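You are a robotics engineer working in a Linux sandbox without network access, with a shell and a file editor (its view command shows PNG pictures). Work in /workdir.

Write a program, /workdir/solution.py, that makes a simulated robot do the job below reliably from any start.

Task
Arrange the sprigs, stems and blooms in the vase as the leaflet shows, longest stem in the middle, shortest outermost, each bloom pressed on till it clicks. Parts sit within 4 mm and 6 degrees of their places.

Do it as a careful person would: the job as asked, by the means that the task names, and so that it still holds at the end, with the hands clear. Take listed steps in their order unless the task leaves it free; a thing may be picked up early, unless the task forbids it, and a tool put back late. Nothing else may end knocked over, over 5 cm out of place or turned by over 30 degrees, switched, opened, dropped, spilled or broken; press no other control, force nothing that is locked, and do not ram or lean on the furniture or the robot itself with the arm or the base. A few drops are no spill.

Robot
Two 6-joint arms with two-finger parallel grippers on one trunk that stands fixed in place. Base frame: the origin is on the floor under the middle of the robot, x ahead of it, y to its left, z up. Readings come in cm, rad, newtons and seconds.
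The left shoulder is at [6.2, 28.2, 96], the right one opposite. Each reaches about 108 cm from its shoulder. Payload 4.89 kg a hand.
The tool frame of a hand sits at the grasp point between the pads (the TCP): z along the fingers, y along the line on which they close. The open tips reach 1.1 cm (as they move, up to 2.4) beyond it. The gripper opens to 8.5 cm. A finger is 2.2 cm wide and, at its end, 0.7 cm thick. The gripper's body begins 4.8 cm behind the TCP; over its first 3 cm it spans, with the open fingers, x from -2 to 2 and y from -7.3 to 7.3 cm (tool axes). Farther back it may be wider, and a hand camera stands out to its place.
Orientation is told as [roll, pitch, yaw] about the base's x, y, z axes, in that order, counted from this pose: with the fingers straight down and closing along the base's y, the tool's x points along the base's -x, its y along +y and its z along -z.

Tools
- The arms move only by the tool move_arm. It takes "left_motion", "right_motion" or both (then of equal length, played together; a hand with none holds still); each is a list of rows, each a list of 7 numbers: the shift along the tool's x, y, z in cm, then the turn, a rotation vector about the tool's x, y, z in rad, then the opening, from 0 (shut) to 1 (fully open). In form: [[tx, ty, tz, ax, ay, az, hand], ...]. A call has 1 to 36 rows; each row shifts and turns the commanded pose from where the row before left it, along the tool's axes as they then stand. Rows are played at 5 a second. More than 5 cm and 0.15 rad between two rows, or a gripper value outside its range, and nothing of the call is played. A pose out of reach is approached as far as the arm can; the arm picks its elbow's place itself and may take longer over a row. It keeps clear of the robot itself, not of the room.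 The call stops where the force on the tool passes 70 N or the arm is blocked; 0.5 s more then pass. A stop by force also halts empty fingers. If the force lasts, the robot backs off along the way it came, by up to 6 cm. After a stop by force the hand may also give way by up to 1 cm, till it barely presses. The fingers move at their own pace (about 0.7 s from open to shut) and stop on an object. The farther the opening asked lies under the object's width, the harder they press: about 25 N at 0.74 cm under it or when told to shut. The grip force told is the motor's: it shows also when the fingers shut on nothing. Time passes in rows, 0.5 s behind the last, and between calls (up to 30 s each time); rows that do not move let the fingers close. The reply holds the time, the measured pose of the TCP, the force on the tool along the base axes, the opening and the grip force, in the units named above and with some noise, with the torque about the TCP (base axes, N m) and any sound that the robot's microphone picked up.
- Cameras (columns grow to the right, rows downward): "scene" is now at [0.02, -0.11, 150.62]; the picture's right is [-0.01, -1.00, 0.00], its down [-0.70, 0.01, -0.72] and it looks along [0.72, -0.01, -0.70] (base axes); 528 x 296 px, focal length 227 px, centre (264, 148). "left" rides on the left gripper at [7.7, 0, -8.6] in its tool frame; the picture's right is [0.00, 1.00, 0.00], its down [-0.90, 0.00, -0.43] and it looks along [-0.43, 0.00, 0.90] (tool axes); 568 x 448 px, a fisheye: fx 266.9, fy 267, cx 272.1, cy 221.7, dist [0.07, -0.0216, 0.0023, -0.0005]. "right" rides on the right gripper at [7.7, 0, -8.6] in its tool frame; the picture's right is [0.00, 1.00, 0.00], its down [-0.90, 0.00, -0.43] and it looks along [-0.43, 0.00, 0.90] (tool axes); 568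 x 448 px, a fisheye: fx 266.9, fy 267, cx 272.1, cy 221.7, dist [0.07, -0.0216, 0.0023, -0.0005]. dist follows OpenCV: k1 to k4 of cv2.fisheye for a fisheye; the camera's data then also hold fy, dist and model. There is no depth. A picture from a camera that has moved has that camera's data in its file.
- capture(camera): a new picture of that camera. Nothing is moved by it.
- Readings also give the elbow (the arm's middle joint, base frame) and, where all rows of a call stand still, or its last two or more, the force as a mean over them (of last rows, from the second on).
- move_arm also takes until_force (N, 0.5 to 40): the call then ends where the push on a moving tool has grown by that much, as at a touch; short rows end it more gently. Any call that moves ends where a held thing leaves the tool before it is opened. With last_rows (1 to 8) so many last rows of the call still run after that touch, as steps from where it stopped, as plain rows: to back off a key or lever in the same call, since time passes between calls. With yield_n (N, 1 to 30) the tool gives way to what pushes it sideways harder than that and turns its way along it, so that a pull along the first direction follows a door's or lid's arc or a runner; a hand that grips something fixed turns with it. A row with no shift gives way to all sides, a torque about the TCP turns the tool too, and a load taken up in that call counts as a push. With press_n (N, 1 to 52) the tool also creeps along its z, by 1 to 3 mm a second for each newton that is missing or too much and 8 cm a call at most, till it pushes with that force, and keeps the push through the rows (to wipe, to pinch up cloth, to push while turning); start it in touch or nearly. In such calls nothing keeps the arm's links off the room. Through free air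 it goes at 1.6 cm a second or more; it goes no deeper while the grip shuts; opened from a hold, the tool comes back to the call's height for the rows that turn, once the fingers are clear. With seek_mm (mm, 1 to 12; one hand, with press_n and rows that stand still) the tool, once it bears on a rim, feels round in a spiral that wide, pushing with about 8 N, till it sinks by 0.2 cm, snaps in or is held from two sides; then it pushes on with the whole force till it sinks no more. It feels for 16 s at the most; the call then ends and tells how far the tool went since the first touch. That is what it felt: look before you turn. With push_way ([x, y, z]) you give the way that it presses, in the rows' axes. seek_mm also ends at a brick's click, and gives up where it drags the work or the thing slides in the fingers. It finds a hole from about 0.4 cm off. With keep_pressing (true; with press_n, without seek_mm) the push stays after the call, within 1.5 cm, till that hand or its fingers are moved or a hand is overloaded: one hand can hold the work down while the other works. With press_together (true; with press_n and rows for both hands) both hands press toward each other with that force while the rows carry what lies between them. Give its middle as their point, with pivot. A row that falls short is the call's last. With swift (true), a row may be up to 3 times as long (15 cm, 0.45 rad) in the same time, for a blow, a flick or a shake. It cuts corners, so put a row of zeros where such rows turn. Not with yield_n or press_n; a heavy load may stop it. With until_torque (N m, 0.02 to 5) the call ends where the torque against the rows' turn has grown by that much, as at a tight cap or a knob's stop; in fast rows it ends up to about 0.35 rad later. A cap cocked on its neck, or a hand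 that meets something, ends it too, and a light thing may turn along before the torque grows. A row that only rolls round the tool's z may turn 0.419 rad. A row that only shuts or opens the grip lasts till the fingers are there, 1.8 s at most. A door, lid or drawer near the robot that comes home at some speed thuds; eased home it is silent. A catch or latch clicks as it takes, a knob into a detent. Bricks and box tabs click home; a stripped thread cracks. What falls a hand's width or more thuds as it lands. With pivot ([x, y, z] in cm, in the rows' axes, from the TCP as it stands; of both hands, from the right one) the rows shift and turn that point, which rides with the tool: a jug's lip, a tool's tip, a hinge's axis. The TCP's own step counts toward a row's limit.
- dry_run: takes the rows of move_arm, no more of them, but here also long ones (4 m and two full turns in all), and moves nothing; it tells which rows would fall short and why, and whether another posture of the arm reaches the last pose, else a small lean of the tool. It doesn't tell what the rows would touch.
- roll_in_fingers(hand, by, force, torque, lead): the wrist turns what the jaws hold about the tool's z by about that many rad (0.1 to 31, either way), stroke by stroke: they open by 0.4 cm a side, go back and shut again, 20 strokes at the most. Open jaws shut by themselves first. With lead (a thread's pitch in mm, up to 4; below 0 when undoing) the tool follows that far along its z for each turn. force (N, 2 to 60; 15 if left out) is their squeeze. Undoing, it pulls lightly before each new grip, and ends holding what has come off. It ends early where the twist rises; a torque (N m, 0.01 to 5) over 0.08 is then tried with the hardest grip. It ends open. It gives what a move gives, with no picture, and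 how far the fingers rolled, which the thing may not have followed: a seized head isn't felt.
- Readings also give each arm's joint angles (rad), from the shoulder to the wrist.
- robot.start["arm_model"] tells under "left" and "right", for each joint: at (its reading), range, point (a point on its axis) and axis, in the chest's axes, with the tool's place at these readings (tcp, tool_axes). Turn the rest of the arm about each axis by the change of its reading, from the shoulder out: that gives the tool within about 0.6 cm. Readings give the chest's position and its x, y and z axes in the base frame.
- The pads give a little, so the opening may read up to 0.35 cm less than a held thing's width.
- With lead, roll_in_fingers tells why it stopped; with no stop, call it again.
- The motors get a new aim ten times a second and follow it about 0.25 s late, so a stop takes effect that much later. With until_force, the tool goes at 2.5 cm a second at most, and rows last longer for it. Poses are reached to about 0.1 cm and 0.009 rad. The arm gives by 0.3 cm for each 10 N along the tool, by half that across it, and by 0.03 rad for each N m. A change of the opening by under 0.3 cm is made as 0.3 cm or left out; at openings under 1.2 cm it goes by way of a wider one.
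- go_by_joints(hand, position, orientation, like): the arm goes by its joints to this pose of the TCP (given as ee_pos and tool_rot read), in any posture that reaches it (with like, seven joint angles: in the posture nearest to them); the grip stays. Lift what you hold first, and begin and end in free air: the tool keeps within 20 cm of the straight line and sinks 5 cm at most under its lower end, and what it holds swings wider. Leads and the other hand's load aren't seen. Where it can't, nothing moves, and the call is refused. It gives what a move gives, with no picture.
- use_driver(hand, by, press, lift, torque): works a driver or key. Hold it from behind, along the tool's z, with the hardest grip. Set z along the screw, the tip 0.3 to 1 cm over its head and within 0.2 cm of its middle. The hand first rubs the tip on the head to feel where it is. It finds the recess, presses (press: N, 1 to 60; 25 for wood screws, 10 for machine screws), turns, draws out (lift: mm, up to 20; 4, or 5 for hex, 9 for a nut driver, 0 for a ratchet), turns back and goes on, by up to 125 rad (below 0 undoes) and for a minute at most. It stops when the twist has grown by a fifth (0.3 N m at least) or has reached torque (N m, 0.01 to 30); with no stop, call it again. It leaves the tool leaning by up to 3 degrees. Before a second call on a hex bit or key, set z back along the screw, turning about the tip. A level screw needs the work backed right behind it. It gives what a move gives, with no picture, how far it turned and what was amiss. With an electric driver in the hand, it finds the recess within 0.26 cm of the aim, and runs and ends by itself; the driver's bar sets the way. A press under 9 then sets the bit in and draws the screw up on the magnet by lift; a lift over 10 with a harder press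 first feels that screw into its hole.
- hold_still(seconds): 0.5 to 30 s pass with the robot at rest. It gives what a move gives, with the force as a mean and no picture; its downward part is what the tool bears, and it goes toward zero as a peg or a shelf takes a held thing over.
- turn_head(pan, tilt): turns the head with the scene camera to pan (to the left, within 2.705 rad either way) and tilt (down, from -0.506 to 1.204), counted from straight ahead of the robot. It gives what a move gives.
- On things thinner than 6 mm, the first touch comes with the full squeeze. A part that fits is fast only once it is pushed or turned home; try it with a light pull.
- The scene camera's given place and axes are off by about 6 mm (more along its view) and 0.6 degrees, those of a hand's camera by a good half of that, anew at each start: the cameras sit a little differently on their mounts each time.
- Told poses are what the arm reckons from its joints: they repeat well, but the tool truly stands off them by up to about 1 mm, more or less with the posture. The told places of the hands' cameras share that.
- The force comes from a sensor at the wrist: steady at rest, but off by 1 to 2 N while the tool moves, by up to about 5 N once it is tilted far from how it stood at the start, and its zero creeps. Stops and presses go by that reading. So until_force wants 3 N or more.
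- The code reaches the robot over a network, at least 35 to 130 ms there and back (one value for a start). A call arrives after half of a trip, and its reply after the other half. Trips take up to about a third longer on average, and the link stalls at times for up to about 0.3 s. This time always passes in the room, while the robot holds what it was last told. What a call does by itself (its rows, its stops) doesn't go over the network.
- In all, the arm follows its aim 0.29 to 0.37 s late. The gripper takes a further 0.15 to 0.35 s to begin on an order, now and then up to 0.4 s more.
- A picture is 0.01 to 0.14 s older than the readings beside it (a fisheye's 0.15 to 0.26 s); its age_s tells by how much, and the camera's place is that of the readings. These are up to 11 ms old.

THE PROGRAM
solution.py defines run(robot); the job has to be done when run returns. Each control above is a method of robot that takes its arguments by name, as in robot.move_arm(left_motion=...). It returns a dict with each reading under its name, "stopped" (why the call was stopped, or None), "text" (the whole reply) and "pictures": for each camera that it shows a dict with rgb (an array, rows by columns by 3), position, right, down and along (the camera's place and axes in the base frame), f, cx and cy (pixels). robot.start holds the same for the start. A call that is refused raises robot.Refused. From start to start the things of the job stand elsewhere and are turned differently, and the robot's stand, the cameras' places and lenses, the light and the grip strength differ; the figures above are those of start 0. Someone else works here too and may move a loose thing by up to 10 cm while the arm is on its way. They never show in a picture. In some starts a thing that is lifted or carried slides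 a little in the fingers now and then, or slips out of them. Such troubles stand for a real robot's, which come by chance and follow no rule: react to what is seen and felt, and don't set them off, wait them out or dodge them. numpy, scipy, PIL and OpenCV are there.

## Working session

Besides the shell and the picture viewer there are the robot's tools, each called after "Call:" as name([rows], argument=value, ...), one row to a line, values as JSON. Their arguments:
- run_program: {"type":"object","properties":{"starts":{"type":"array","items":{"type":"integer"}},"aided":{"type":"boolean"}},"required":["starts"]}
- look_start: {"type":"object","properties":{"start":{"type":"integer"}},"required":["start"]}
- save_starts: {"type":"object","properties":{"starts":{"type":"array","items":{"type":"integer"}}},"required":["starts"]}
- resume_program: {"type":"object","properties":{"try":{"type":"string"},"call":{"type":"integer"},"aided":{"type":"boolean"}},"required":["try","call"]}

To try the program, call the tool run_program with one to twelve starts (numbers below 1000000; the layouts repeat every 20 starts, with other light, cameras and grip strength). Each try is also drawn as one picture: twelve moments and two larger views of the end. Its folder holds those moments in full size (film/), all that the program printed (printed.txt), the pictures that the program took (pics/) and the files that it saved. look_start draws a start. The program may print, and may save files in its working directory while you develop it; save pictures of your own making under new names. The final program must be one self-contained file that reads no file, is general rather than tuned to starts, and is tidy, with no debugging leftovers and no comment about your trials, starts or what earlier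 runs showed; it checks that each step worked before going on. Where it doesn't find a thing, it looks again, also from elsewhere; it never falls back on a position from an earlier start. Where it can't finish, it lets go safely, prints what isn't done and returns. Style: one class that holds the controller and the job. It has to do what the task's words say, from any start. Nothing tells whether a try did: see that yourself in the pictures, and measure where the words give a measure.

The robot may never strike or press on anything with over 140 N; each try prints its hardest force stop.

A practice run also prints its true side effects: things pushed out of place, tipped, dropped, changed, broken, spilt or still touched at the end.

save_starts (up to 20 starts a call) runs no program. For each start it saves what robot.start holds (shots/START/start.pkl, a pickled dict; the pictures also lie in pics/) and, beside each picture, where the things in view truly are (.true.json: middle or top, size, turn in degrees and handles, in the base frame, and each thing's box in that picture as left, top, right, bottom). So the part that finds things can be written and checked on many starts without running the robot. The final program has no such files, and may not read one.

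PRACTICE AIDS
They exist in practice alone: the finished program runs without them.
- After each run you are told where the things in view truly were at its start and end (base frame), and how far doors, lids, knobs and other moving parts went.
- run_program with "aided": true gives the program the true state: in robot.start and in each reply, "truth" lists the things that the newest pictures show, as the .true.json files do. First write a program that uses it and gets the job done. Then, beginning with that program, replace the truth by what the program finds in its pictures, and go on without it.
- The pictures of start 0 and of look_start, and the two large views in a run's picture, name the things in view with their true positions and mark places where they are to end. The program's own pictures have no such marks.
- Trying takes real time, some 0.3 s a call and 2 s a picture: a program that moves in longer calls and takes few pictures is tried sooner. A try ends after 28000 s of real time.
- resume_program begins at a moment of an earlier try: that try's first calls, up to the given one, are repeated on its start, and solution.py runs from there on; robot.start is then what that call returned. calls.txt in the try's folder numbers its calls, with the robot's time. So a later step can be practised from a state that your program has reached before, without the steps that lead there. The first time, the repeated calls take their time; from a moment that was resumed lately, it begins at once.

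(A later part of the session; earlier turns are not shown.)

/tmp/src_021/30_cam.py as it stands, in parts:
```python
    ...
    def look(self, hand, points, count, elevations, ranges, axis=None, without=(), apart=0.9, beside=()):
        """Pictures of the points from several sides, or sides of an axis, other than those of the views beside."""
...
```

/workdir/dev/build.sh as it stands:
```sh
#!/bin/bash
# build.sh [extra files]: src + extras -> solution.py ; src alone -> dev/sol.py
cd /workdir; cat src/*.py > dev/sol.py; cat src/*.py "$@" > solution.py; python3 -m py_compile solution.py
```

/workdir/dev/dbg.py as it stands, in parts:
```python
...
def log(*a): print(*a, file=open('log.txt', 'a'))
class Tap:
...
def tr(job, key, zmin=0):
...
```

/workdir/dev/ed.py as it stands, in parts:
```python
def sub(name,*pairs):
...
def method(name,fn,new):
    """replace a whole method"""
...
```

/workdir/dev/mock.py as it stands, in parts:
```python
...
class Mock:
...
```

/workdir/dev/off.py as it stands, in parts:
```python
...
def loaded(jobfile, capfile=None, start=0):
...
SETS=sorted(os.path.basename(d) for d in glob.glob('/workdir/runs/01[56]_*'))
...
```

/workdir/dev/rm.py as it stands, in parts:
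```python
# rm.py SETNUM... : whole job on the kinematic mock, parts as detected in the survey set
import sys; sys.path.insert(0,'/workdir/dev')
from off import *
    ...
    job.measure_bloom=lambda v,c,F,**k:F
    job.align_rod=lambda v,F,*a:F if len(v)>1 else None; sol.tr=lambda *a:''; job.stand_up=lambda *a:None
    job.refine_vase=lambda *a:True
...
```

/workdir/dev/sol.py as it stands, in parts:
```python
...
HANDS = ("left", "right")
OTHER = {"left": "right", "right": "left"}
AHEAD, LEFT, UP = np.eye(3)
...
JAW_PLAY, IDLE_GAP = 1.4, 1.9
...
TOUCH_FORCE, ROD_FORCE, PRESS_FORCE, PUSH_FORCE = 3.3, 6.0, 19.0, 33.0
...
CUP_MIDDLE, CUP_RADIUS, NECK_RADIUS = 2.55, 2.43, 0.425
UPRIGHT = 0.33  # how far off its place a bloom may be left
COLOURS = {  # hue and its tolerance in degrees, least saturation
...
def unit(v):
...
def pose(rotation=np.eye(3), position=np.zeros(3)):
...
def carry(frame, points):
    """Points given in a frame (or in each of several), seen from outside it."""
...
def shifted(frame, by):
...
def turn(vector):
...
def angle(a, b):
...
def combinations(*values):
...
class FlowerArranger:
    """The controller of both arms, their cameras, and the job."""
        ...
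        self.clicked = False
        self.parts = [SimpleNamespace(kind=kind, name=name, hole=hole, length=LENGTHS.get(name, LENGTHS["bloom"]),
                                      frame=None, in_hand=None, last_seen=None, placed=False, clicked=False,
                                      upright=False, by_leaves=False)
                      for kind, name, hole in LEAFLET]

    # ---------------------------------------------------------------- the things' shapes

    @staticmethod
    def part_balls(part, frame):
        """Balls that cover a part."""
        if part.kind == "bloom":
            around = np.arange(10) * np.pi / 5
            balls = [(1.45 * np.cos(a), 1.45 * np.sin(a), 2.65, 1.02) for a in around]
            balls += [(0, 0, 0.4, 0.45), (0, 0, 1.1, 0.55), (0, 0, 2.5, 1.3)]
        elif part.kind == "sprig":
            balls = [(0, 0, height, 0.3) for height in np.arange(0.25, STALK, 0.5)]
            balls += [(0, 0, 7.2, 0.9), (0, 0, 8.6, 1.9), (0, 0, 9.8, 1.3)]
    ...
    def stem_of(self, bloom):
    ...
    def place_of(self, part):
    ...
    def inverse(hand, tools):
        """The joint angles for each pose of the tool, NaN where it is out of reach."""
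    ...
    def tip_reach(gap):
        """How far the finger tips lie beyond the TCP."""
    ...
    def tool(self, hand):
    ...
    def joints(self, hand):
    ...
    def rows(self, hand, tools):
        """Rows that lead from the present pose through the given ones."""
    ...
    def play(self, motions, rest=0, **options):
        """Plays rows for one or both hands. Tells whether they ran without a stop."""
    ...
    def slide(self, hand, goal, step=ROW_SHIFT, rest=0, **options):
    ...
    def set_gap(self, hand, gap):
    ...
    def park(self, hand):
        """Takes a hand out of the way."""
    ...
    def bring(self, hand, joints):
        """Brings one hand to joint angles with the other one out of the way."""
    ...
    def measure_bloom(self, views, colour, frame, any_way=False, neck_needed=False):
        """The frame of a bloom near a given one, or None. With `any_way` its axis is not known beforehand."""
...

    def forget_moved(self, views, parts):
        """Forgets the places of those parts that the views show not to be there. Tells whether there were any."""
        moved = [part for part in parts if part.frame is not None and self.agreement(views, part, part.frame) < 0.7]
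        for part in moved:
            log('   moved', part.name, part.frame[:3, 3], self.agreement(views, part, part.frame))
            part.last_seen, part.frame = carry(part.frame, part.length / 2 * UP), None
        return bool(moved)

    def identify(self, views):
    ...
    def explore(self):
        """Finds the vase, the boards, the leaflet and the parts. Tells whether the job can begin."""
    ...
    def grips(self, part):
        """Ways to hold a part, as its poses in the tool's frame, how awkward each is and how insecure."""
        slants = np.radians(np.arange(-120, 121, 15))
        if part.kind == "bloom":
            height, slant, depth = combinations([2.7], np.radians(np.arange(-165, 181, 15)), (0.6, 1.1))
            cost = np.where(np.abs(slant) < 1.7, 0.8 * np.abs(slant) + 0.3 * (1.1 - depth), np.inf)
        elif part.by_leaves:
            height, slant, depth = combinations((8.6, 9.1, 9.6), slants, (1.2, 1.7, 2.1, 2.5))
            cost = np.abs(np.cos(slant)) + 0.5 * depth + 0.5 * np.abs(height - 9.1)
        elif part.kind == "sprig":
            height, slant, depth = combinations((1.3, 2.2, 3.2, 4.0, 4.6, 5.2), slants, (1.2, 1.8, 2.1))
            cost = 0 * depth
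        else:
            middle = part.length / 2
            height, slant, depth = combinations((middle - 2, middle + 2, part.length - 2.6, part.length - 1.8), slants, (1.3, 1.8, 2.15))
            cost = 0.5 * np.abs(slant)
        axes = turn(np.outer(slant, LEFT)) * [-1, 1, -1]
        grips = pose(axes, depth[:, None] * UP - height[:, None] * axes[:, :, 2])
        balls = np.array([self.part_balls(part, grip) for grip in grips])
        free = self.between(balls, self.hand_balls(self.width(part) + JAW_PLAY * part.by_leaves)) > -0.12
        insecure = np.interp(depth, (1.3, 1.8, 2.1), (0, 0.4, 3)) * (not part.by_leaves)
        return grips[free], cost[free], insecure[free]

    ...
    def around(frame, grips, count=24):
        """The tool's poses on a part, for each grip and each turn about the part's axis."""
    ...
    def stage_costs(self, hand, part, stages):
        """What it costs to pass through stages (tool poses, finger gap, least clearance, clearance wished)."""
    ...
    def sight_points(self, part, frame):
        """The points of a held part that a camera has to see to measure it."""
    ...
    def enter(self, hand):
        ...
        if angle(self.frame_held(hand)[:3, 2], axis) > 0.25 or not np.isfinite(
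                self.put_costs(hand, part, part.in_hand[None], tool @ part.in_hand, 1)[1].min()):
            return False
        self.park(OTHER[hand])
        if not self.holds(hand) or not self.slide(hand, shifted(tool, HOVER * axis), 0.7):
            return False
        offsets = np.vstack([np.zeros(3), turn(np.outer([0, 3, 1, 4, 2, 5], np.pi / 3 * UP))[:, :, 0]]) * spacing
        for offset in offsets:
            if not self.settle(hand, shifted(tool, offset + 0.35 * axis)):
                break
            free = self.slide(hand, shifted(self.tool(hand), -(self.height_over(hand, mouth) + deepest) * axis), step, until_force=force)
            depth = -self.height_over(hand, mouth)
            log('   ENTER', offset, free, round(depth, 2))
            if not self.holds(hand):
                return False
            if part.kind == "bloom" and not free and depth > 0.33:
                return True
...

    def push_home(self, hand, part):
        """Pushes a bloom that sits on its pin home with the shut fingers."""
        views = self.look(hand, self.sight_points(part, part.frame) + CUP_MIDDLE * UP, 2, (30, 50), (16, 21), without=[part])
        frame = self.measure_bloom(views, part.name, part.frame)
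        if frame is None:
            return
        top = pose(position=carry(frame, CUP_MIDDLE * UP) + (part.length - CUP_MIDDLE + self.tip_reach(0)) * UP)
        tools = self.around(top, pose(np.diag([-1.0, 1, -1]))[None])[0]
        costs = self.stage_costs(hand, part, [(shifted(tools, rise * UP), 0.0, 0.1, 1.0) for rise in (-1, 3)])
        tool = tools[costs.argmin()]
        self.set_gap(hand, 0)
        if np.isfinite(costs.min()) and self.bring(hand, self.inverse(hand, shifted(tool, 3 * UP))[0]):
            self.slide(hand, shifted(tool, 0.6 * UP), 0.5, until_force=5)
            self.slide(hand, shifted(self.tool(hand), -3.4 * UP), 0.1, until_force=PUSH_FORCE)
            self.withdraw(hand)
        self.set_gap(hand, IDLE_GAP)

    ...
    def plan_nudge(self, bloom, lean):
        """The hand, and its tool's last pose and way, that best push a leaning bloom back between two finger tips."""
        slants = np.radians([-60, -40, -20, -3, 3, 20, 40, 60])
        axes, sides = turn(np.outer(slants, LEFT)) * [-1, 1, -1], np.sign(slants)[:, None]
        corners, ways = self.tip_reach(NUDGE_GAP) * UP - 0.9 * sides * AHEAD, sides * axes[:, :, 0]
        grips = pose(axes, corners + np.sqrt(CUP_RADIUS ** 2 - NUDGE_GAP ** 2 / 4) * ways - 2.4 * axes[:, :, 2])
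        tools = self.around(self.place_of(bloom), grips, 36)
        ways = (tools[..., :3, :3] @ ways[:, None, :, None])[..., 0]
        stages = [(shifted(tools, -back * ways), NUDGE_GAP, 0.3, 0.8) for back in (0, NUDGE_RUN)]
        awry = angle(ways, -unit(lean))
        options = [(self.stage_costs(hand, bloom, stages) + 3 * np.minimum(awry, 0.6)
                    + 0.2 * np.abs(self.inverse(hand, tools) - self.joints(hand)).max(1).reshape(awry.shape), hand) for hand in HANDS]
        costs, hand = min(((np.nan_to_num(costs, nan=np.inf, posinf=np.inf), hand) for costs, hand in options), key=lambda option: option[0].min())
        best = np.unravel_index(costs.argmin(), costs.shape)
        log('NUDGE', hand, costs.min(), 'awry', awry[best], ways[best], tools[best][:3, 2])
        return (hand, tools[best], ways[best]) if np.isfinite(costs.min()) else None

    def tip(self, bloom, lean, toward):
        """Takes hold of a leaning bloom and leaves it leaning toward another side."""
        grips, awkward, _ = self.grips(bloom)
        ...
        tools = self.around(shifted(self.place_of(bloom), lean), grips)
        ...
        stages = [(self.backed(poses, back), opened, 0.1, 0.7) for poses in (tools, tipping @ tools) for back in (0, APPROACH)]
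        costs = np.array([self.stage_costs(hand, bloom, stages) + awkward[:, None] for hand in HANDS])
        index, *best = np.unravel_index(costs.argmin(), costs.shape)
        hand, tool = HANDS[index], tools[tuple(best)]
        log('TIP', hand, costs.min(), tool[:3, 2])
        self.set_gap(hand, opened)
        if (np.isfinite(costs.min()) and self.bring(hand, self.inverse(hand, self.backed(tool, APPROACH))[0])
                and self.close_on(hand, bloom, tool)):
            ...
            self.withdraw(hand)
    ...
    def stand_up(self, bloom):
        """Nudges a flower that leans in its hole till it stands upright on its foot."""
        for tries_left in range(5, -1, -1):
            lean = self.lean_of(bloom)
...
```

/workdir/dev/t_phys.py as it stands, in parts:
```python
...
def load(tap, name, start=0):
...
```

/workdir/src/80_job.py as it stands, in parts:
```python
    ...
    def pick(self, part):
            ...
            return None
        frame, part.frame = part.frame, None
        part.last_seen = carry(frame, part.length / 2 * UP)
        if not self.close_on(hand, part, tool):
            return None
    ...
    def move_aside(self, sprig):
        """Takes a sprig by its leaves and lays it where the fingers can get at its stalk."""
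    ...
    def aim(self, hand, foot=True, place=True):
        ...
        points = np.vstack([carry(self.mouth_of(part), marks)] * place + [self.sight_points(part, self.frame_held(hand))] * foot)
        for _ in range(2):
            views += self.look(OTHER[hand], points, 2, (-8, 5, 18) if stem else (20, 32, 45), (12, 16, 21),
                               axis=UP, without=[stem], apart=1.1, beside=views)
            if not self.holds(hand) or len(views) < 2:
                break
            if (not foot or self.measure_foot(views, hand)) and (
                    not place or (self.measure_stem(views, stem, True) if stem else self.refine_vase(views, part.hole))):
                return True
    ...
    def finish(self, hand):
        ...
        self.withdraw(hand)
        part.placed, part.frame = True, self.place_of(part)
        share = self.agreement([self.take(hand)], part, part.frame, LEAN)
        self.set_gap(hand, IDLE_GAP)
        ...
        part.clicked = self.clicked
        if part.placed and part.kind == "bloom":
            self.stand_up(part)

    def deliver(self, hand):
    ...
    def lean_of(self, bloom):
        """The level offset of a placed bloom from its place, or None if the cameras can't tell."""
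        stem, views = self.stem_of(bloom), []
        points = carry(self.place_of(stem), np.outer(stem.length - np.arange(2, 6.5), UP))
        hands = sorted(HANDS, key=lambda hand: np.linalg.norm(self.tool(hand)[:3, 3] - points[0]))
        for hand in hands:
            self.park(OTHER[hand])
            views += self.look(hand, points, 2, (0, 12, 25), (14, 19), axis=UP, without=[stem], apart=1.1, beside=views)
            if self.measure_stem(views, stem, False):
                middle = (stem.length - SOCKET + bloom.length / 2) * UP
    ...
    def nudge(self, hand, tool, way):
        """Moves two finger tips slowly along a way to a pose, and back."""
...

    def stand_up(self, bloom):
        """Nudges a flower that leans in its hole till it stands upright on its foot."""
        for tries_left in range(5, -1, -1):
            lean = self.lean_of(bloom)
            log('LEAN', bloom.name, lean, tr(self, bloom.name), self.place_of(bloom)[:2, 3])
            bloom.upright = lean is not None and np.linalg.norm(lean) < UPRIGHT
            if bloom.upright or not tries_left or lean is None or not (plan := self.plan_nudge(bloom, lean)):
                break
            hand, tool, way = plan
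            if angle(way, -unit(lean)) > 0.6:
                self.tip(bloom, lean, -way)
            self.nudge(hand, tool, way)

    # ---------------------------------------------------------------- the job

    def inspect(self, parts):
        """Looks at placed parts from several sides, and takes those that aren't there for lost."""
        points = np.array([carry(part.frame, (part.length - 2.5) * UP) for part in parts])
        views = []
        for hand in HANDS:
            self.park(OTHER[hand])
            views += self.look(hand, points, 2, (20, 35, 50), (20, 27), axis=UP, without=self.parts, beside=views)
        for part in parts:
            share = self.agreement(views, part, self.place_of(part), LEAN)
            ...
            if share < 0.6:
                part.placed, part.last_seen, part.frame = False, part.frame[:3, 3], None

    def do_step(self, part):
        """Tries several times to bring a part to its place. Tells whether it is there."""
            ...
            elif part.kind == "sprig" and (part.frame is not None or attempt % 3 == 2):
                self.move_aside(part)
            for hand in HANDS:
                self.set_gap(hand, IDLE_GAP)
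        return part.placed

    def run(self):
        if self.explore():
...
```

```bash
cd /workdir && cat > /tmp/e4.py <<'EOF'
import sys; sys.path.insert(0,'/workdir/dev')
from ed import *
method('20','settle','''
    def settle(self, hand, goal, point=np.zeros(3)):
        """Brings a point of the tool exactly to where a near goal has it. Tells whether it got there.

        The arm leaves out very small steps, so each correction goes by way of a short rise.
        """
        free = self.slide(hand, goal, 0.7, rest=1)
        for corrections_left in range(4, -1, -1):
            off = carry(goal, point) - carry(self.tool(hand), point)
            log('   settle', off)
            if not free or not corrections_left or np.linalg.norm(off[:2]) < 0.04:
                break
            free = self.play({hand: self.rows(hand, shifted(self.tool(hand), off + [0.35 * UP, 0 * UP]))}, rest=1)
        return free and np.linalg.norm(off) < 0.3
''')
sub('80','self.settle(hand, shifted(tool, offset + 0.35 * axis))','self.settle(hand, shifted(tool, offset + 0.35 * axis), part.in_hand[:3, 3])')
EOF
python3 /tmp/e4.py; cat > dev/t5.py <<'EOF'

def run(robot):
    tap = Tap(robot); job = tap.job = FlowerArranger(tap)
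    hand = 'right'; rng = np.random.default_rng(1)
    for r, p, foot in (([-0.06, -0.49, 0.53], [84, 0, 108], 3.3), ([0.0, -0.2, -0.3], [74, -4, 108], 16), ([0.9, -0.2, 0.3], [80, -10, 108], 10)):
        base = pose(Rotation.from_euler('xyz', r).as_matrix() * [-1, 1, -1], p)
        point = base[:3, :3].T @ (-foot * UP)
        job.slide(hand, shifted(base, UP), rest=1)
        for k in range(7):
            g = pose(turn(rng.normal(0, .008, 3)) @ base[:3, :3], base[:3, 3] + rng.uniform(-.15, .15, 3))
            n = tap.n
            job.settle(hand, g, point); a = carry(job.tool(hand), point) - carry(g, point); n = tap.n - n
            job.slide(hand, shifted(job.tool(hand), -0.4 * UP), 0.08, until_force=5); b = carry(job.tool(hand), point) - carry(g, point)
            log('X', foot, n, a, b)
EOF
dev/build.sh dev/dbg.py dev/t5.py
```

```text
(no output)
```

Call:
run_program(starts=[20], aided=true)

```text
start 20: the program ran to its end; ended at 123 s after 91 calls; force stops 0; side effects: none; picture: runs/023_start20/film.png
truly, at the start (base frame, cm): blue and white vase middle [69.3, 3.6, 77.2], turned -105.0 degrees; short flower stem middle [83.2, 29.0, 76.4], turned -97.0 degrees; medium flower stem middle [84.8, 42.4, 76.4], turned -97.0 degrees; long flower stem middle [83.7, 33.4, 76.4], turned -97.0 degrees; medium flower stem middle [82.7, 24.5, 76.4], turned -97.0 degrees; short flower stem middle [84.3, 37.9, 76.4], turned -97.0 degrees; leaf sprig middle [89.3, -11.7, 75.2], turned 142.0 degrees; leaf sprig middle [80.1, -18.2, 75.6], turned -145.0 degrees; leaf sprig middle [85.5, -31.4, 80.3], turned -130.0 degrees; pink bloom middle [77.8, -30.8, 76.8], turned 124.0 degrees; yellow bloom middle [65.7, -13.7, 75.9], turned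 -6.0 degrees; orange bloom middle [72.0, -9.1, 76.6], turned 27.0 degrees; purple bloom middle [70.0, -31.5, 76.8], turned 180.0 degrees; red bloom middle [68.7, -22.6, 76.8], turned 4.0 degrees; stem board middle [83.7, 33.4, 75.2], turned -97.0 degrees; bloom board middle [77.5, -23.5, 75.5], turned -90.0 degrees
truly, at the end (base frame, cm): blue and white vase middle [69.3, 3.6, 77.2], turned -105.0 degrees; short flower stem middle [83.2, 29.0, 76.4], turned -97.0 degrees; medium flower stem middle [84.8, 42.4, 76.4], turned -97.0 degrees; long flower stem middle [83.7, 33.4, 76.4], turned -97.0 degrees; medium flower stem middle [82.7, 24.5, 76.4], turned -97.0 degrees; short flower stem middle [84.3, 37.9, 76.4], turned -97.0 degrees; leaf sprig middle [89.3, -11.7, 75.2], turned 142.0 degrees; leaf sprig middle [80.1, -18.2, 75.6], turned -145.0 degrees; leaf sprig middle [85.5, -31.4, 80.3], turned -130.0 degrees; pink bloom middle [77.8, -30.8, 76.8], turned 124.0 degrees; yellow bloom middle [65.7, -13.7, 75.9], turned -6.0 degrees; orange bloom middle [72.0, -9.1, 76.6], turned 27.0 degrees; purple bloom middle [70.0, -31.5, 76.8], turned 180.0 degrees; red bloom middle [68.7, -22.6, 76.8], turned 4.0 degrees; bloom board middle [77.5, -23.5, 75.5], turned -90.0 degrees; flower leaflet middle [108.3, 0.7, 87.3], turned -92.0 degrees
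```

```bash
cd /workdir && grep -E "^X|settle" runs/023_start20/log.txt | sed "s/  */ /g" | awk '/settle/{s=s" "$0; next}{print $0, "   <-", s; s=""}' | sed "s/settle//g"
```

```text
X 3.3 1 [ 0.01 -0.01 -0.04] [ 0. -0.02 -0.41]    <-    [-0.01 0.01 0.04]
X 3.3 5 [ 0.03 -0.01 -0.04] [ 0.03 -0.02 -0.4 ]    <-    [-0.07 0.01 0. ]   [0.05 0.01 0. ]   [-0.04 0.01 -0.02]   [ 0.05 -0.1 0.01]   [-0.03 0.01 0.04]
X 3.3 5 [-0.07 -0.02 0.03] [-0.06 -0. -0.36]    <-    [-0.03 0.05 0.09]   [-0.03 -0.04 -0.06]   [-0.03 0.06 0.05]   [-0.02 -0.07 -0.03]   [ 0.07 0.02 -0.03]
X 3.3 1 [-0. 0. 0.01] [ 0.1 0. -0.36]    <-    [ 0. -0. -0.01]
X 3.3 4 [-0.04 0. 0.05] [-0.01 0. -0.33]    <-    [0.06 0. 0.08]   [ 0.01 0.1 -0.04]   [-0.03 -0.02 0.07]   [ 0.04 -0. -0.05]
X 3.3 4 [0.01 0.01 0.01] [-0. -0.01 -0.43]    <-    [0.02 0.04 0.01]   [-0.07 -0.07 0.01]   [0.03 0.03 0.01]   [-0.01 -0.01 -0.01]
X 3.3 5 [-0.03 0.07 -0.06] [ 0. 0.04 -0.45]    <-    [-0.07 -0.05 -0.02]   [ 0.04 -0.06 -0.01]   [0.05 0.05 0.01]   [-0.04 0.05 0.01]   [ 0.03 -0.07 0.06]
X 16 2 [-0.01 -0.02 0.01] [ 0.01 0. -0.39]    <-    [ 0.06 -0.1 0.01]   [ 0.01 0.02 -0.01]
X 16 2 [ 0. -0.03 0.03] [ 0.03 -0.03 -0.41]    <-    [-0.01 0.04 0.05]   [-0. 0.03 -0.03]
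X 16 5 [-0.04 -0.01 0.01] [ 0.01 0.01 -0.51]    <-    [0.05 0.03 0.02]   [ 0.03 0.03 -0.06]   [-0.03 -0.11 0.02]   [0.02 0.07 0. ]   [ 0.04 0.01 -0.01]
X 16 2 [-0. 0.03 -0.09] [-0.01 0.01 -0.5 ]    <-    [-0.15 -0.01 -0.14]   [ 0. -0.03 0.09]
X 16 2 [-0.01 0.03 -0. ] [-0.01 0.04 -0.42]    <-    [-0.05 0.1 -0.03]   [ 0.01 -0.03 0. ]
X 16 2 [-0. -0.02 -0.02] [ 0.01 0.01 -0.4 ]    <-    [ 0.03 -0.08 -0. ]   [0. 0.02 0.02]
X 16 5 [-0.04 -0.01 0.08] [ 0.04 -0.01 -0.36]    <-    [0.07 0.09 0.04]   [-0.03 -0.08 0.02]   [-0.05 0.03 -0.05]   [0.03 0.03 0.06]   [ 0.04 0.01 -0.08]
X 10 5 [-0.01 0.03 0.03] [-0.01 0.02 -0.4 ]    <-    [ 0.02 -0.04 -0.01]   [0.02 0.04 0.02]   [ 0.02 -0.05 -0.05]   [-0.03 0.07 0.07]   [ 0.01 -0.03 -0.03]
X 10 3 [0.01 0.04 0.01] [ 0.03 0.02 -0.37]    <-    [-0.04 0.08 -0. ]   [-0.02 -0.05 0.01]   [-0.01 -0.04 -0.01]
X 10 5 [ 0.02 -0.06 0.04] [ 0.02 -0.04 -0.41]    <-    [ 0.08 -0.06 0.02]   [ 0.05 -0.04 -0.02]   [-0.03 0.03 0. ]   [ 0. -0.07 0.02]   [-0.02 0.06 -0.04]
X 10 5 [ 0.09 -0.07 -0.04] [ 0.07 -0.09 -0.45]    <-    [ 0.04 0.06 -0.03]   [-0.07 0.05 -0.03]   [ 0.04 -0.02 0.05]   [ 0.04 -0.04 -0.09]   [-0.09 0.07 0.04]
X 10 2 [-0.01 0.01 -0.07] [-0.01 0.03 -0.45]    <-    [-0.03 -0.04 -0.05]   [ 0.01 -0.01 0.07]
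X 10 1 [-0.01 0.03 0. ] [-0.02 0.05 -0.39]    <-    [ 0.01 -0.03 -0. ]
X 10 1 [ 0.02 0. -0.03] [ 0.01 0.01 -0.39]    <-    [-0.02 -0. 0.03]
```

```bash
cd /workdir && cat > /tmp/e5.py <<'EOF'
import sys; sys.path.insert(0,'/workdir/dev')
from ed import *
sub('20','range(4, -1, -1)','range(5, -1, -1)','< 0.04:','< 0.045:','off + [0.35 * UP, 0 * UP]','0.7 * off + [0.35 * UP, 0 * UP]')
method('80','push_home','''
    def push_home(self, bloom):
        """Pushes a bloom that sits on its pin home with the tips of the shut fingers, and listens for its click."""
        frame = self.measure_bloom(self.look_round(self.sight_points(bloom, bloom.frame) + CUP_MIDDLE * UP, (30, 50), bloom),
                                   bloom.name, bloom.frame)
        if frame is None:
            return
        slants = np.radians([-50, -35, -20, 0, 20, 35, 50])
        axes = turn(np.outer(slants, LEFT)) * [-1, 1, -1]
        corners = self.tip_reach(0) * UP + 0.9 * np.outer(np.sign(slants), AHEAD)
        grips = pose(axes, corners - (bloom.length - CUP_MIDDLE) * axes[:, :, 2])
        tools = self.around(pose(position=carry(frame, CUP_MIDDLE * UP)), grips)
        cost, hand, best = self.best_hand(bloom, [(shifted(tools, rise * UP), 0.0, 0.1, 1.0) for rise in (-1, 3)],
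                                          np.abs(slants)[:, None])
        log('PUSH', hand, cost, slants[best[0]], frame[:3, 2:].T.ravel())
        self.set_gap(hand, 0)
        self.clicked = False
        if np.isfinite(cost) and self.bring(hand, self.inverse(hand, shifted(tools[best], 3 * UP))[0]):
            self.slide(hand, shifted(tools[best], 0.6 * UP), 0.5, until_force=5)
            self.slide(hand, shifted(self.tool(hand), -3.4 * UP), 0.1, until_force=PUSH_FORCE)
            self.slide(hand, shifted(self.tool(hand), 4 * UP), 0.6)
        bloom.clicked = self.clicked
        self.set_gap(hand, IDLE_GAP)
''')
sub('70','''    @staticmethod
    def backed(tools, by):''','''    def best_hand(self, part, stages, extra):
        """The least cost of such stages with an extra cost for each pose, the hand, and the index of the pose."""
        tools, options = stages[0][0], []
        for hand in HANDS:
            far = np.nan_to_num(np.abs(self.inverse(hand, tools) - self.joints(hand)).max(1)).reshape(tools.shape[:-2])
            costs = self.stage_costs(hand, part, stages) + extra + 0.2 * far
            options.append((costs.min(), hand, np.unravel_index(costs.argmin(), costs.shape)))
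        return min(options)

    @staticmethod
    def backed(tools, by):''')
sub('80','''        options = [(self.stage_costs(hand, bloom, stages) + 3 * np.minimum(awry, 0.6)
                    + 0.2 * np.abs(self.inverse(hand, tools) - self.joints(hand)).max(1).reshape(awry.shape), hand) for hand in HANDS]
        costs, hand = min(((np.nan_to_num(costs, nan=np.inf, posinf=np.inf), hand) for costs, hand in options), key=lambda option: option[0].min())
        best = np.unravel_index(costs.argmin(), costs.shape)
        log('NUDGE', hand, costs.min(), 'awry', awry[best], ways[best], tools[best][:3, 2])
        return (hand, tools[best], ways[best]) if np.isfinite(costs.min()) else None
''','''        cost, hand, best = self.best_hand(bloom, stages, 3 * np.minimum(awry, 0.6))
        log('NUDGE', hand, cost, 'awry', awry[best], ways[best], tools[best][:3, 2])
        return (hand, tools[best], ways[best]) if np.isfinite(cost) else None
''','''        costs = np.array([self.stage_costs(hand, bloom, stages) + awkward[:, None] for hand in HANDS])
        index, *best = np.unravel_index(costs.argmin(), costs.shape)
        hand, tool = HANDS[index], tools[tuple(best)]
        log('TIP', hand, costs.min(), tool[:3, 2])
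        self.set_gap(hand, opened)
        if (np.isfinite(costs.min()) and self.bring''','''        cost, hand, best = self.best_hand(bloom, stages, awkward[:, None])
        tool = tools[best]
        log('TIP', hand, cost, tool[:3, 2])
        self.set_gap(hand, opened)
        if (np.isfinite(cost) and self.bring''')
EOF
python3 /tmp/e5.py; ls /tmp/p_*; cat > /tmp/a2.py <<'EOF'
import sys; sys.path.insert(0,'/workdir/dev')
from off import *
import sol, mock
for d in SETS:
    n=int(d[-2:]); f=f'/tmp/p_{d}.pkl'
    if not os.path.exists(f): continue
    old=loaded('/workdir/runs/'+d+'/job.pkl'); m=mock.Mock(n,FlowerArranger); job=FlowerArranger(m)
    job.vase,job.table,job.lens_fix=old.vase,old.table,old.lens_fix
    job.boards,job.leaflet,fr=pickle.load(open(f,'rb')); job.unexplored=0
    for p in job.parts: p.placed,p.frame=True,job.place_of(p)
    print(d,'vase',job.vase[:2,3],round(np.degrees(np.arctan2(job.vase[1,0],job.vase[0,0]))))
    L=[]; sol.log=lambda *a: L.append(a)
    for p in job.parts:
        if p.kind!='bloom': continue
        out=[]
        for a in np.arange(8)*np.pi/4:
            lean=job.vase[:3,:3]@[.5*np.cos(a),.5*np.sin(a),0]
            job.plan_nudge(p,lean); out.append(f'{L[-1][2]:.1f}/{L[-1][4]:.1f}')
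        print('  ',f'{p.name:7}',*out)
EOF
time python3 /tmp/a2.py
```

```text
/tmp/p_015_start20.pkl
/tmp/p_015_start25.pkl
/tmp/p_016_start21.pkl
/tmp/p_016_start22.pkl
/tmp/p_016_start23.pkl
/tmp/p_016_start26.pkl
/tmp/p_016_start27.pkl
/tmp/p_016_start29.pkl
/tmp/p_016_start30.pkl
/tmp/p_016_start33.pkl
/tmp/p_016_start35.pkl
/tmp/p_016_start36.pkl
/tmp/p_016_start37.pkl
/tmp/p_016_start39.pkl
015_start20 vase [69.28  3.52] -104
   pink    2.0/1.9 2.0/2.7 1.1/0.2 0.6/0.1 0.6/0.0 0.6/0.1 0.8/0.0 2.0/1.1
   red     0.4/0.0 0.6/0.1 1.1/0.0 2.0/3.1 2.0/2.3 2.0/1.5 0.8/0.0 0.5/0.1
   yellow  2.0/1.9 2.0/2.7 1.3/0.3 0.6/0.1 0.6/0.0 0.6/0.1 0.7/0.0 2.0/1.1
   purple  0.4/0.0 0.6/0.1 1.1/0.2 2.0/3.1 2.0/2.3 2.0/1.5 0.7/0.0 0.5/0.1
   orange  0.4/0.0 0.6/0.1 0.3/0.0 0.7/0.1 0.5/0.0 0.5/0.1 0.2/0.0 0.5/0.1
015_start25 vase [74.33  1.02] -165
   pink    2.5/2.3 2.2/0.3 0.9/0.0 2.4/0.4 2.1/0.3 0.9/0.1 0.9/0.0 2.3/0.3
   red     0.2/0.0 0.6/0.1 0.7/0.0 2.0/2.2 2.0/3.0 2.0/2.5 0.8/0.0 0.5/0.1
   yellow  2.4/2.6 2.2/0.3 0.8/0.0 0.9/0.1 0.8/0.0 0.8/0.1 0.8/0.0 2.2/0.4
   purple  0.2/0.0 0.5/0.1 0.7/0.0 2.0/3.1 2.0/2.4 2.0/1.7 0.8/0.0 0.4/0.1
   orange  0.3/0.0 0.6/0.1 0.6/0.0 0.8/0.1 0.5/0.0 0.8/0.1 0.5/0.0 0.5/0.1
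016_start21 vase [85.67  9.66] -39
   pink    2.1/2.8 2.1/2.7 1.1/0.2 0.8/0.1 0.3/0.0 0.6/0.1 0.7/0.0 2.1/2.0
   red     2.4/1.7 2.4/2.5 2.4/3.0 2.4/2.2 2.4/1.4 2.1/0.3 0.7/0.0 1.4/0.1
   yellow  2.1/2.8 2.1/2.7 1.3/0.2 0.8/0.1 0.3/0.0 0.6/0.1 0.6/0.0 2.1/2.0
   purple  2.4/1.7 2.4/2.5 2.4/3.0 2.4/2.2 2.4/1.4 2.1/0.3 0.6/0.0 1.8/0.1
   orange  2.1/1.9 2.1/2.7 1.7/0.2 0.9/0.1 0.4/0.0 0.7/0.1 0.4/0.0 1.5/0.1
016_start22 vase [81.32  8.72] 54
   pink    2.0/1.9 2.0/1.1 0.7/0.0 0.5/0.1 0.3/0.0 0.7/0.1 1.2/0.2 2.0/2.7
   red     0.5/0.0 0.8/0.1 0.7/0.0 2.2/1.1 2.2/1.9 2.2/2.7 1.6/0.3 0.8/0.1
   yellow  2.0/1.9 2.0/1.1 0.7/0.0 0.5/0.1 0.3/0.0 0.8/0.1 1.5/0.3 2.0/2.7
   purple  0.6/0.0 0.8/0.1 0.7/0.0 2.2/1.1 2.2/1.9 2.2/2.7 1.6/0.3 0.7/0.1
   orange  0.6/0.0 0.8/0.1 0.2/0.0 0.5/0.1 0.4/0.0 0.8/0.1 0.6/0.0 0.8/0.1
016_start23 vase [85.3  10.58] 39
   pink    2.0/2.1 2.0/1.3 0.8/0.0 0.5/0.1 0.3/0.0 0.8/0.1 1.3/0.2 2.0/2.9
   red     2.3/0.3 1.0/0.1 0.7/0.0 2.3/0.3 2.4/1.9 2.4/2.7 2.4/2.8 2.4/2.0
   yellow  2.0/2.1 2.0/1.3 0.7/0.0 0.5/0.1 0.4/0.0 0.8/0.1 1.6/0.3 2.0/2.9
   purple  1.5/0.2 1.0/0.1 0.7/0.0 2.2/0.3 2.3/1.9 2.3/2.7 2.3/2.8 2.3/2.0
   orange  0.8/0.0 0.9/0.1 0.4/0.0 0.5/0.1 0.4/0.0 1.0/0.1 2.0/0.3 2.0/2.9
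016_start26 vase [81.24  3.16] 9
   pink    2.0/2.6 2.0/1.8 0.9/0.0 0.5/0.1 0.3/0.0 0.5/0.1 0.9/0.0 2.0/2.9
   red     2.6/1.4 2.2/0.4 0.8/0.0 2.3/0.4 2.6/1.7 2.2/0.3 1.3/0.2 2.6/2.2
   yellow  2.0/2.6 2.0/1.8 0.8/0.0 0.5/0.1 0.3/0.0 0.6/0.1 0.8/0.0 2.0/2.9
   purple  2.6/1.2 1.3/0.1 0.8/0.0 2.3/0.4 2.6/1.9 2.2/0.4 0.9/0.0 2.6/2.0
   orange  1.6/0.2 0.9/0.1 0.6/0.0 0.6/0.1 0.4/0.0 0.7/0.1 0.8/0.0 2.1/2.9
016_start27 vase [78.64  7.08] 137
   pink    2.2/1.9 2.2/1.1 0.7/0.0 0.8/0.1 1.6/0.2 2.2/2.0 2.2/2.8 2.2/0.3
   red     0.3/0.0 0.5/0.1 0.7/0.0 2.0/2.0 2.0/2.8 2.0/2.7 0.8/0.0 0.8/0.1
   yellow  2.2/1.9 2.2/0.4 0.7/0.0 0.8/0.1 1.2/0.0 1.3/0.1 1.8/0.3 2.2/0.3
   purple  0.3/0.0 0.5/0.1 0.7/0.0 2.0/2.0 2.0/2.8 2.0/2.7 0.8/0.0 0.8/0.1
   orange  0.3/0.0 0.5/0.1 0.3/0.0 0.8/0.1 0.5/0.0 0.8/0.1 0.5/0.0 0.8/0.1
016_start29 vase [77.67  4.17] -105
   pink    2.1/1.9 2.1/2.7 1.5/0.3 0.7/0.1 0.6/0.0 0.7/0.1 0.7/0.0 2.1/1.1
   red     0.4/0.0 0.8/0.1 1.5/0.3 2.0/3.1 2.0/2.3 2.0/1.5 0.8/0.0 0.4/0.1
   yellow  2.0/1.9 2.0/2.7 1.6/0.3 0.8/0.1 0.6/0.0 0.6/0.1 0.6/0.0 2.0/1.1
   purple  0.4/0.0 0.9/0.1 1.6/0.3 2.0/3.1 2.0/2.3 2.0/1.5 0.7/0.0 0.4/0.1
   orange  0.5/0.0 1.1/0.1 2.0/0.3 0.9/0.1 0.7/0.0 0.7/0.1 0.3/0.0 0.5/0.1
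016_start30 vase [72.3  13.96] -154
   pink    2.1/2.4 2.1/1.7 1.4/0.3 0.6/0.1 0.4/0.0 0.8/0.1 0.9/0.0 2.1/3.1
   red     0.2/0.0 0.6/0.1 0.7/0.0 2.0/3.1 2.0/2.3 2.0/1.5 0.9/0.0 0.4/0.1
   yellow  2.1/2.4 2.1/1.7 1.0/0.0 0.5/0.1 0.4/0.0 0.8/0.1 0.8/0.0 2.1/3.1
   purple  0.2/0.0 0.6/0.1 0.8/0.0 2.0/3.1 2.0/2.3 2.0/1.5 0.8/0.0 0.4/0.1
   orange  0.3/0.0 0.7/0.1 0.4/0.0 0.5/0.1 0.3/0.0 0.8/0.1 0.4/0.0 0.4/0.1
016_start33 vase [72.91  5.13] 171
   pink    2.4/2.3 2.3/0.3 0.8/0.0 0.9/0.1 1.9/0.3 0.8/0.1 0.9/0.0 2.3/0.3
   red     0.2/0.0 0.4/0.1 0.7/0.0 2.0/1.7 2.0/2.4 2.0/3.1 0.9/0.0 0.6/0.1
   yellow  2.3/3.1 2.2/0.4 0.8/0.0 0.7/0.1 0.5/0.0 0.8/0.1 0.8/0.0 2.3/2.4
   purple  0.2/0.0 0.4/0.1 0.8/0.0 2.0/1.7 2.0/2.4 2.0/3.1 0.8/0.0 0.5/0.1
   orange  0.2/0.0 0.4/0.1 0.5/0.0 0.7/0.1 0.4/0.0 0.7/0.1 0.5/0.0 0.5/0.1
016_start35 vase [84.05  6.94] 71
   pink    2.1/2.3 2.1/1.5 0.6/0.0 0.5/0.1 0.4/0.0 0.9/0.1 1.7/0.3 2.1/3.1
   red     0.7/0.0 0.6/0.1 0.7/0.0 2.1/1.1 2.1/1.9 2.1/2.7 1.7/0.3 0.8/0.1
   yellow  2.1/1.9 2.1/1.1 0.6/0.0 0.6/0.1 0.5/0.0 1.1/0.1 2.1/2.8 2.1/2.7
   purple  0.7/0.0 0.6/0.1 0.6/0.0 2.1/1.1 2.1/1.9 2.1/2.7 2.1/2.8 0.9/0.1
   orange  0.7/0.0 0.6/0.1 0.2/0.0 0.6/0.1 0.5/0.0 1.7/0.3 2.0/3.1 1.2/0.1
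016_start36 vase [83.31  8.86] 75
   pink    2.0/2.3 2.0/1.5 0.6/0.0 0.5/0.1 0.4/0.0 0.9/0.1 1.7/0.3 2.0/3.1
   red     0.6/0.0 0.6/0.1 0.6/0.0 2.1/1.1 2.1/1.9 2.1/2.7 1.5/0.3 0.7/0.1
   yellow  2.1/2.3 2.1/1.5 0.6/0.0 0.6/0.1 0.5/0.0 1.0/0.1 2.0/0.3 2.1/3.1
   purple  0.7/0.0 0.6/0.1 0.6/0.0 2.0/1.1 2.0/1.9 2.0/2.7 1.6/0.3 0.8/0.1
   orange  0.7/0.0 0.6/0.1 0.2/0.0 0.5/0.1 0.5/0.0 1.0/0.1 1.9/0.3 0.9/0.1
016_start37 vase [83.24 11.52] -41
   pink    2.1/2.6 2.1/2.9 1.0/0.0 0.7/0.1 0.4/0.0 0.6/0.1 0.7/0.0 2.1/1.8
   red     2.3/1.4 2.3/2.2 2.3/3.0 2.3/2.5 2.3/1.7 2.2/0.3 0.8/0.0 1.1/0.1
   yellow  2.1/2.6 2.1/2.9 1.4/0.0 0.7/0.1 0.4/0.0 0.6/0.1 0.6/0.0 2.1/1.8
   purple  2.3/1.4 2.3/2.2 2.3/3.0 2.3/2.5 2.3/1.7 2.1/0.4 0.6/0.0 1.5/0.1
   orange  2.1/2.8 2.1/2.7 0.8/0.0 0.8/0.1 0.4/0.0 0.6/0.1 0.4/0.0 1.0/0.1
016_start39 vase [80.16 10.74] 147
   pink    2.3/1.7 2.2/0.3 0.7/0.0 1.1/0.1 2.3/1.4 2.3/2.2 2.0/0.2 2.2/0.3
   red     0.2/0.0 0.5/0.1 0.7/0.0 2.0/2.0 2.0/2.8 2.0/2.7 0.8/0.0 0.7/0.1
   yellow  2.3/1.7 2.2/0.3 0.7/0.0 1.0/0.1 2.3/1.4 1.2/0.1 1.4/0.2 2.2/0.3
   purple  0.2/0.0 0.5/0.1 0.7/0.0 2.0/2.2 2.0/3.0 2.0/2.5 0.8/0.0 0.7/0.1
   orange  0.2/0.0 0.5/0.1 0.4/0.0 0.8/0.1 0.5/0.0 0.8/0.1 0.6/0.0 0.7/0.1
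real	1m18.357s
user	1m3.772s
sys	0m14.584s
```

```bash
cd /workdir && for r in 28 31 32 34 38; do grep -E "^LEAN|^NUDGE|^TIP" runs/021_start$r/log.txt | sed -E "s/array//g; s/[][(),']//g; s/  */ /g" | awk '/^LEAN/{if($2!=n){printf "\n%s:", $2; n=$2}; printf " L%.2f", sqrt($3*$3+$4*$4)} /^NUDGE/{printf " n(%.1f,%.1f)", $3, $5} /^TIP/{printf " TIP(%.1f)", $3}'; echo; done
cat > /tmp/a3.py <<'EOF'
import sys; sys.path.insert(0,'/workdir/dev')
from off import *
import sol, mock
for d in SETS[::2]:
    n=int(d[-2:]); f=f'/tmp/p_{d}.pkl'
    if not os.path.exists(f): continue
    old=loaded('/workdir/runs/'+d+'/job.pkl'); m=mock.Mock(n,FlowerArranger); job=FlowerArranger(m)
    job.vase,job.table,job.lens_fix=old.vase,old.table,old.lens_fix
    job.boards,job.leaflet,fr=pickle.load(open(f,'rb')); job.unexplored=0
    for p in job.parts: p.placed,p.frame=True,job.place_of(p)
    print(d,'vase',job.vase[:2,3],round(np.degrees(np.arctan2(job.vase[1,0],job.vase[0,0]))))
    L=[]; sol.log=lambda *a: L.append(a); job.bring=lambda *a:False; job.set_gap=lambda *a:None
    for p in job.parts:
        if p.kind!='bloom': continue
        out=[]
        for a in np.arange(8)*np.pi/4:
            lean=job.vase[:3,:3]@[.5*np.cos(a),.5*np.sin(a),0]
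            h,t,w=job.plan_nudge(p,lean)
            if L[-1][4]>.6: job.tip(p,lean,-w); out.append(f'{L[-1][2]:.1f}')
        print('  ',f'{p.name:7}',*out, end=' |')
    print()
EOF
python3 /tmp/a3.py
```

```text
pink: L0.39 n(0.5,0.0) L0.32
red: L0.46 n(0.6,0.0) L0.07
yellow: L0.59 n(0.7,0.0) L0.35 n(0.7,0.1) L0.47 n(0.5,0.0) L0.12
purple: L0.12

pink: L0.02
red: L0.12
yellow: L0.47 n(0.4,0.0) L0.08
purple: L0.61 n(0.4,0.0) L0.01
orange: L0.16

pink: L0.02
red: L0.48 n(0.4,0.0) L0.16
yellow: L0.03
purple: L0.29
orange: L0.53 n(0.7,0.1) L0.09

pink: L0.27
red: L0.24

pink: L0.14
red: L0.52 n(0.5,0.0) L0.10
yellow: L0.59 n(0.7,0.1) L0.05
purple: L0.58 n(2.2,2.4) TIP(0.4) L0.37 n(0.5,0.0) L0.09
orange: L0.04
015_start20 vase [69.28  3.52] -104
   pink    0.4 0.4 0.4 |   red     0.3 0.3 0.3 |   yellow  0.4 0.4 0.4 |   purple  0.3 0.3 0.3 |   orange  |
016_start21 vase [85.67  9.66] -39
   pink    0.3 0.3 0.3 |   red     1.7 2.2 2.9 inf 2.4 |   yellow  0.4 0.4 0.4 |   purple  0.8 0.7 0.6 0.6 0.6 |   orange  0.6 0.6 |
016_start23 vase [85.3  10.58] 39
   pink    0.3 0.3 0.3 |   red     1.0 0.9 1.0 1.1 |   yellow  0.4 0.4 0.4 |   purple  0.6 0.6 0.6 0.7 |   orange  0.4 |
016_start27 vase [78.64  7.08] 137
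   pink    0.9 1.0 0.9 1.0 |   red     0.2 0.2 0.2 |   yellow  0.4 |   purple  0.2 0.2 0.2 |   orange  |
016_start30 vase [72.3  13.96] -154
   pink    0.3 0.3 0.3 |   red     0.2 0.2 0.2 |   yellow  0.2 0.2 0.2 |   purple  0.2 0.2 0.2 |   orange  |
016_start35 vase [84.05  6.94] 71
   pink    0.4 0.4 0.4 |   red     0.6 0.6 0.6 |   yellow  0.6 0.6 0.6 0.6 |   purple  0.6 0.6 0.6 0.6 |   orange  0.4 |
016_start37 vase [83.24 11.52] -41
   pink    0.3 0.3 0.3 |   red     1.7 2.0 2.0 1.9 1.9 |   yellow  0.4 0.4 0.3 |   purple  0.7 0.7 0.7 0.7 0.7 |   orange  0.5 0.5 |
```

```bash
cd /workdir && cat > /tmp/e6.py <<'EOF'
import sys; sys.path.insert(0,'/workdir/dev')
from ed import *
sub('00','UPRIGHT = 0.33','UPRIGHT = 0.28')
p='/workdir/src/30_cam.py'; s=open(p).read().rstrip('\n')+'''

    def look_round(self, points, elevations, ranges, without):
        """Gives views of upright things from several sides: first those of the nearer hand, then those of both."""
        views = []
        for hand in sorted(HANDS, key=lambda hand: np.linalg.norm(self.tool(hand)[:3, 3] - points[0])):
            self.park(OTHER[hand])
            views += self.look(hand, points, 2, elevations, ranges, axis=UP, without=without, apart=1.1, beside=views)
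            yield views

'''; open(p,'w').write(s)
sub('70','''            height, slant, depth = combinations((middle - 2, middle + 2, part.length - 2.6, part.length - 1.8), slants, (1.3, 1.8, 2.15))
''','''            heights = 2.0, middle - 2, middle + 2, part.length - 2.6, part.length - 1.8
            height, slant, depth = combinations(heights, slants, (1.3, 1.8, 2.15))
''')
sub('80','''        frame = self.measure_bloom(self.look_round(self.sight_points(bloom, bloom.frame) + CUP_MIDDLE * UP, (30, 50), bloom),
                                   bloom.name, bloom.frame)
        if frame is None:
            return
''','''        for views in self.look_round(carry(bloom.frame, CUP_MIDDLE * UP)[None], (30, 50), (16, 21), [bloom]):
            frame = self.measure_bloom(views, bloom.name, bloom.frame)
            if frame is not None:
                break
        else:
            return
''','''        for _ in range(2):
            if part.placed and part.kind == "bloom" and not self.clicked:
                self.push_home(hand, part)
        part.clicked = self.clicked
        if part.placed and part.kind == "bloom":
            self.stand_up(part)
''','''        if part.placed and part.kind == "bloom":
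            self.perfect(part)
''','''        part.placed, part.frame = True, self.place_of(part)
        share''','''        part.placed, part.clicked, part.frame = True, self.clicked, self.place_of(part)
        share''',
'''        stem, views = self.stem_of(bloom), []
''','''        stem = self.stem_of(bloom)
''','''        hands = sorted(HANDS, key=lambda hand: np.linalg.norm(self.tool(hand)[:3, 3] - points[0]))
        for hand in hands:
            self.park(OTHER[hand])
            views += self.look(hand, points, 2, (0, 12, 25), (14, 19), axis=UP, without=[stem], apart=1.1, beside=views)
''','''        for views in self.look_round(points, (0, 12, 25), (14, 19), [stem]):
''','''        views = []
        for hand in HANDS:
            self.park(OTHER[hand])
            views += self.look(hand, points, 2, (20, 35, 50), (20, 27), axis=UP, without=self.parts, beside=views)
''','''        *_, views = self.look_round(points, (20, 35, 50), (20, 27), self.parts)
''')
method('80','stand_up','''
    def stand_up(self, bloom):
        """Nudges a flower that leans in its hole till it stands upright on its foot. Tells whether it was touched."""
        for nudges in range(5):
            lean = self.lean_of(bloom)
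            log('LEAN', bloom.name, lean, tr(self, bloom.name), self.place_of(bloom)[:2, 3])
            bloom.upright = lean is not None and np.linalg.norm(lean) < UPRIGHT
            if bloom.upright or nudges == 4 or lean is None or not (plan := self.plan_nudge(bloom, lean)):
                return nudges > 0
            hand, tool, way = plan
            if angle(way, -unit(lean)) > 0.6:
                self.tip(bloom, lean, -way)
            self.nudge(hand, tool, way)

    def perfect(self, bloom):
        """Sees to it that a placed bloom has clicked and stands upright. Tells whether it had to be touched."""
        touched = not bloom.clicked
        for _ in range(2):
            if not bloom.clicked:
                self.push_home(bloom)
        return self.stand_up(bloom) or touched
''')
sub('60','''            part.last_seen, part.frame = carry(part.frame, part.length / 2 * UP), None
        return bool(moved)
''','''            self.forget(part)
        return bool(moved)
''','''    def forget_moved(self''','''    @staticmethod
    def forget(part):
        """Takes a part for lost near its last place."""
        part.placed, part.last_seen, part.frame = False, carry(part.frame, part.length / 2 * UP), None

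    def forget_moved(self''')
sub('80','''        frame, part.frame = part.frame, None
        part.last_seen = carry(frame, part.length / 2 * UP)
''','''        frame = part.frame
        self.forget(part)
''','''                part.placed, part.last_seen, part.frame = False, part.frame[:3, 3], None
''','''                self.forget(part)
''','''                self.move_aside(part)
            for hand in HANDS:
''','''                self.move_aside(part)
            if not part.placed and part.frame is not None:
                self.forget(part)
            for hand in HANDS:
''')
s=open('/workdir/src/80_job.py').read()
i=s.index('    def run(self):')
s=s[:i]+'''    def arrange(self):
        """Does the leaflet's steps, then goes over the whole arrangement till nothing in it needs a touch."""
        for _ in range(4):
            finished = all(self.do_step(part) for part in self.parts)
            placed = [part for part in self.parts if part.placed]
            touched = [self.perfect(part) for part in placed if part.kind == "bloom"]
            if placed:
                self.inspect(placed)
            if not finished or (not any(touched) and all(part.placed for part in placed)):
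                break

    def run(self):
        if self.explore():
            self.arrange()
        for hand in HANDS:
            self.park(hand)
        undone = []
        for part in self.parts:
            if not part.placed:
                undone.append(f"a {part.name} {part.kind} isn't in its place")
            elif part.kind == "bloom" and not (part.clicked and part.upright):
                undone.append(f"the {part.name} bloom " + ("may lean" if part.clicked else "didn't click"))
        print("Not done: " + "; ".join(undone) if undone else "All parts are in their places.")
'''
open('/workdir/src/80_job.py','w').write(s)
EOF
python3 /tmp/e6.py; sed -i 's/job.stand_up=lambda \*a:None/job.stand_up=lambda *a:False/' dev/rm.py; (time python3 dev/rm.py 21 23 25 27 29 q) 2>&1 | cut -c1-150 > /tmp/o1.txt & (time python3 dev/rm.py 30 33 35 37 39 q) 2>&1 | cut -c1-150 > /tmp/o2.txt; wait; cat /tmp/o1.txt /tmp/o2.txt | grep -E "=====|False|FAIL|hand_over|lay_down|Error|line|real|SEARCH"
```

```text
===== 015_start25 vase [74.33  1.02] -165
  File "/workdir/dev/rm.py", line 50, in <module>
  File "/workdir/dev/sol.py", line 1848, in do_step
  File "/workdir/dev/sol.py", line 1497, in pick
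  File "/workdir/dev/sol.py", line 1452, in close_on
  File "/workdir/dev/sol.py", line 357, in slide
  File "/workdir/dev/sol.py", line 339, in play
  File "/workdir/dev/rm.py", line 32, in move
AttributeError: 'NoneType' object has no attribute 'kind'
real	0m8.035s
===== 016_start30 vase [72.3  13.96] -154
  File "/workdir/dev/rm.py", line 50, in <module>
  File "/workdir/dev/sol.py", line 1848, in do_step
  File "/workdir/dev/sol.py", line 1497, in pick
  File "/workdir/dev/sol.py", line 1452, in close_on
  File "/workdir/dev/sol.py", line 357, in slide
  File "/workdir/dev/sol.py", line 339, in play
  File "/workdir/dev/rm.py", line 32, in move
AttributeError: 'NoneType' object has no attribute 'kind'
real	0m9.714s
```

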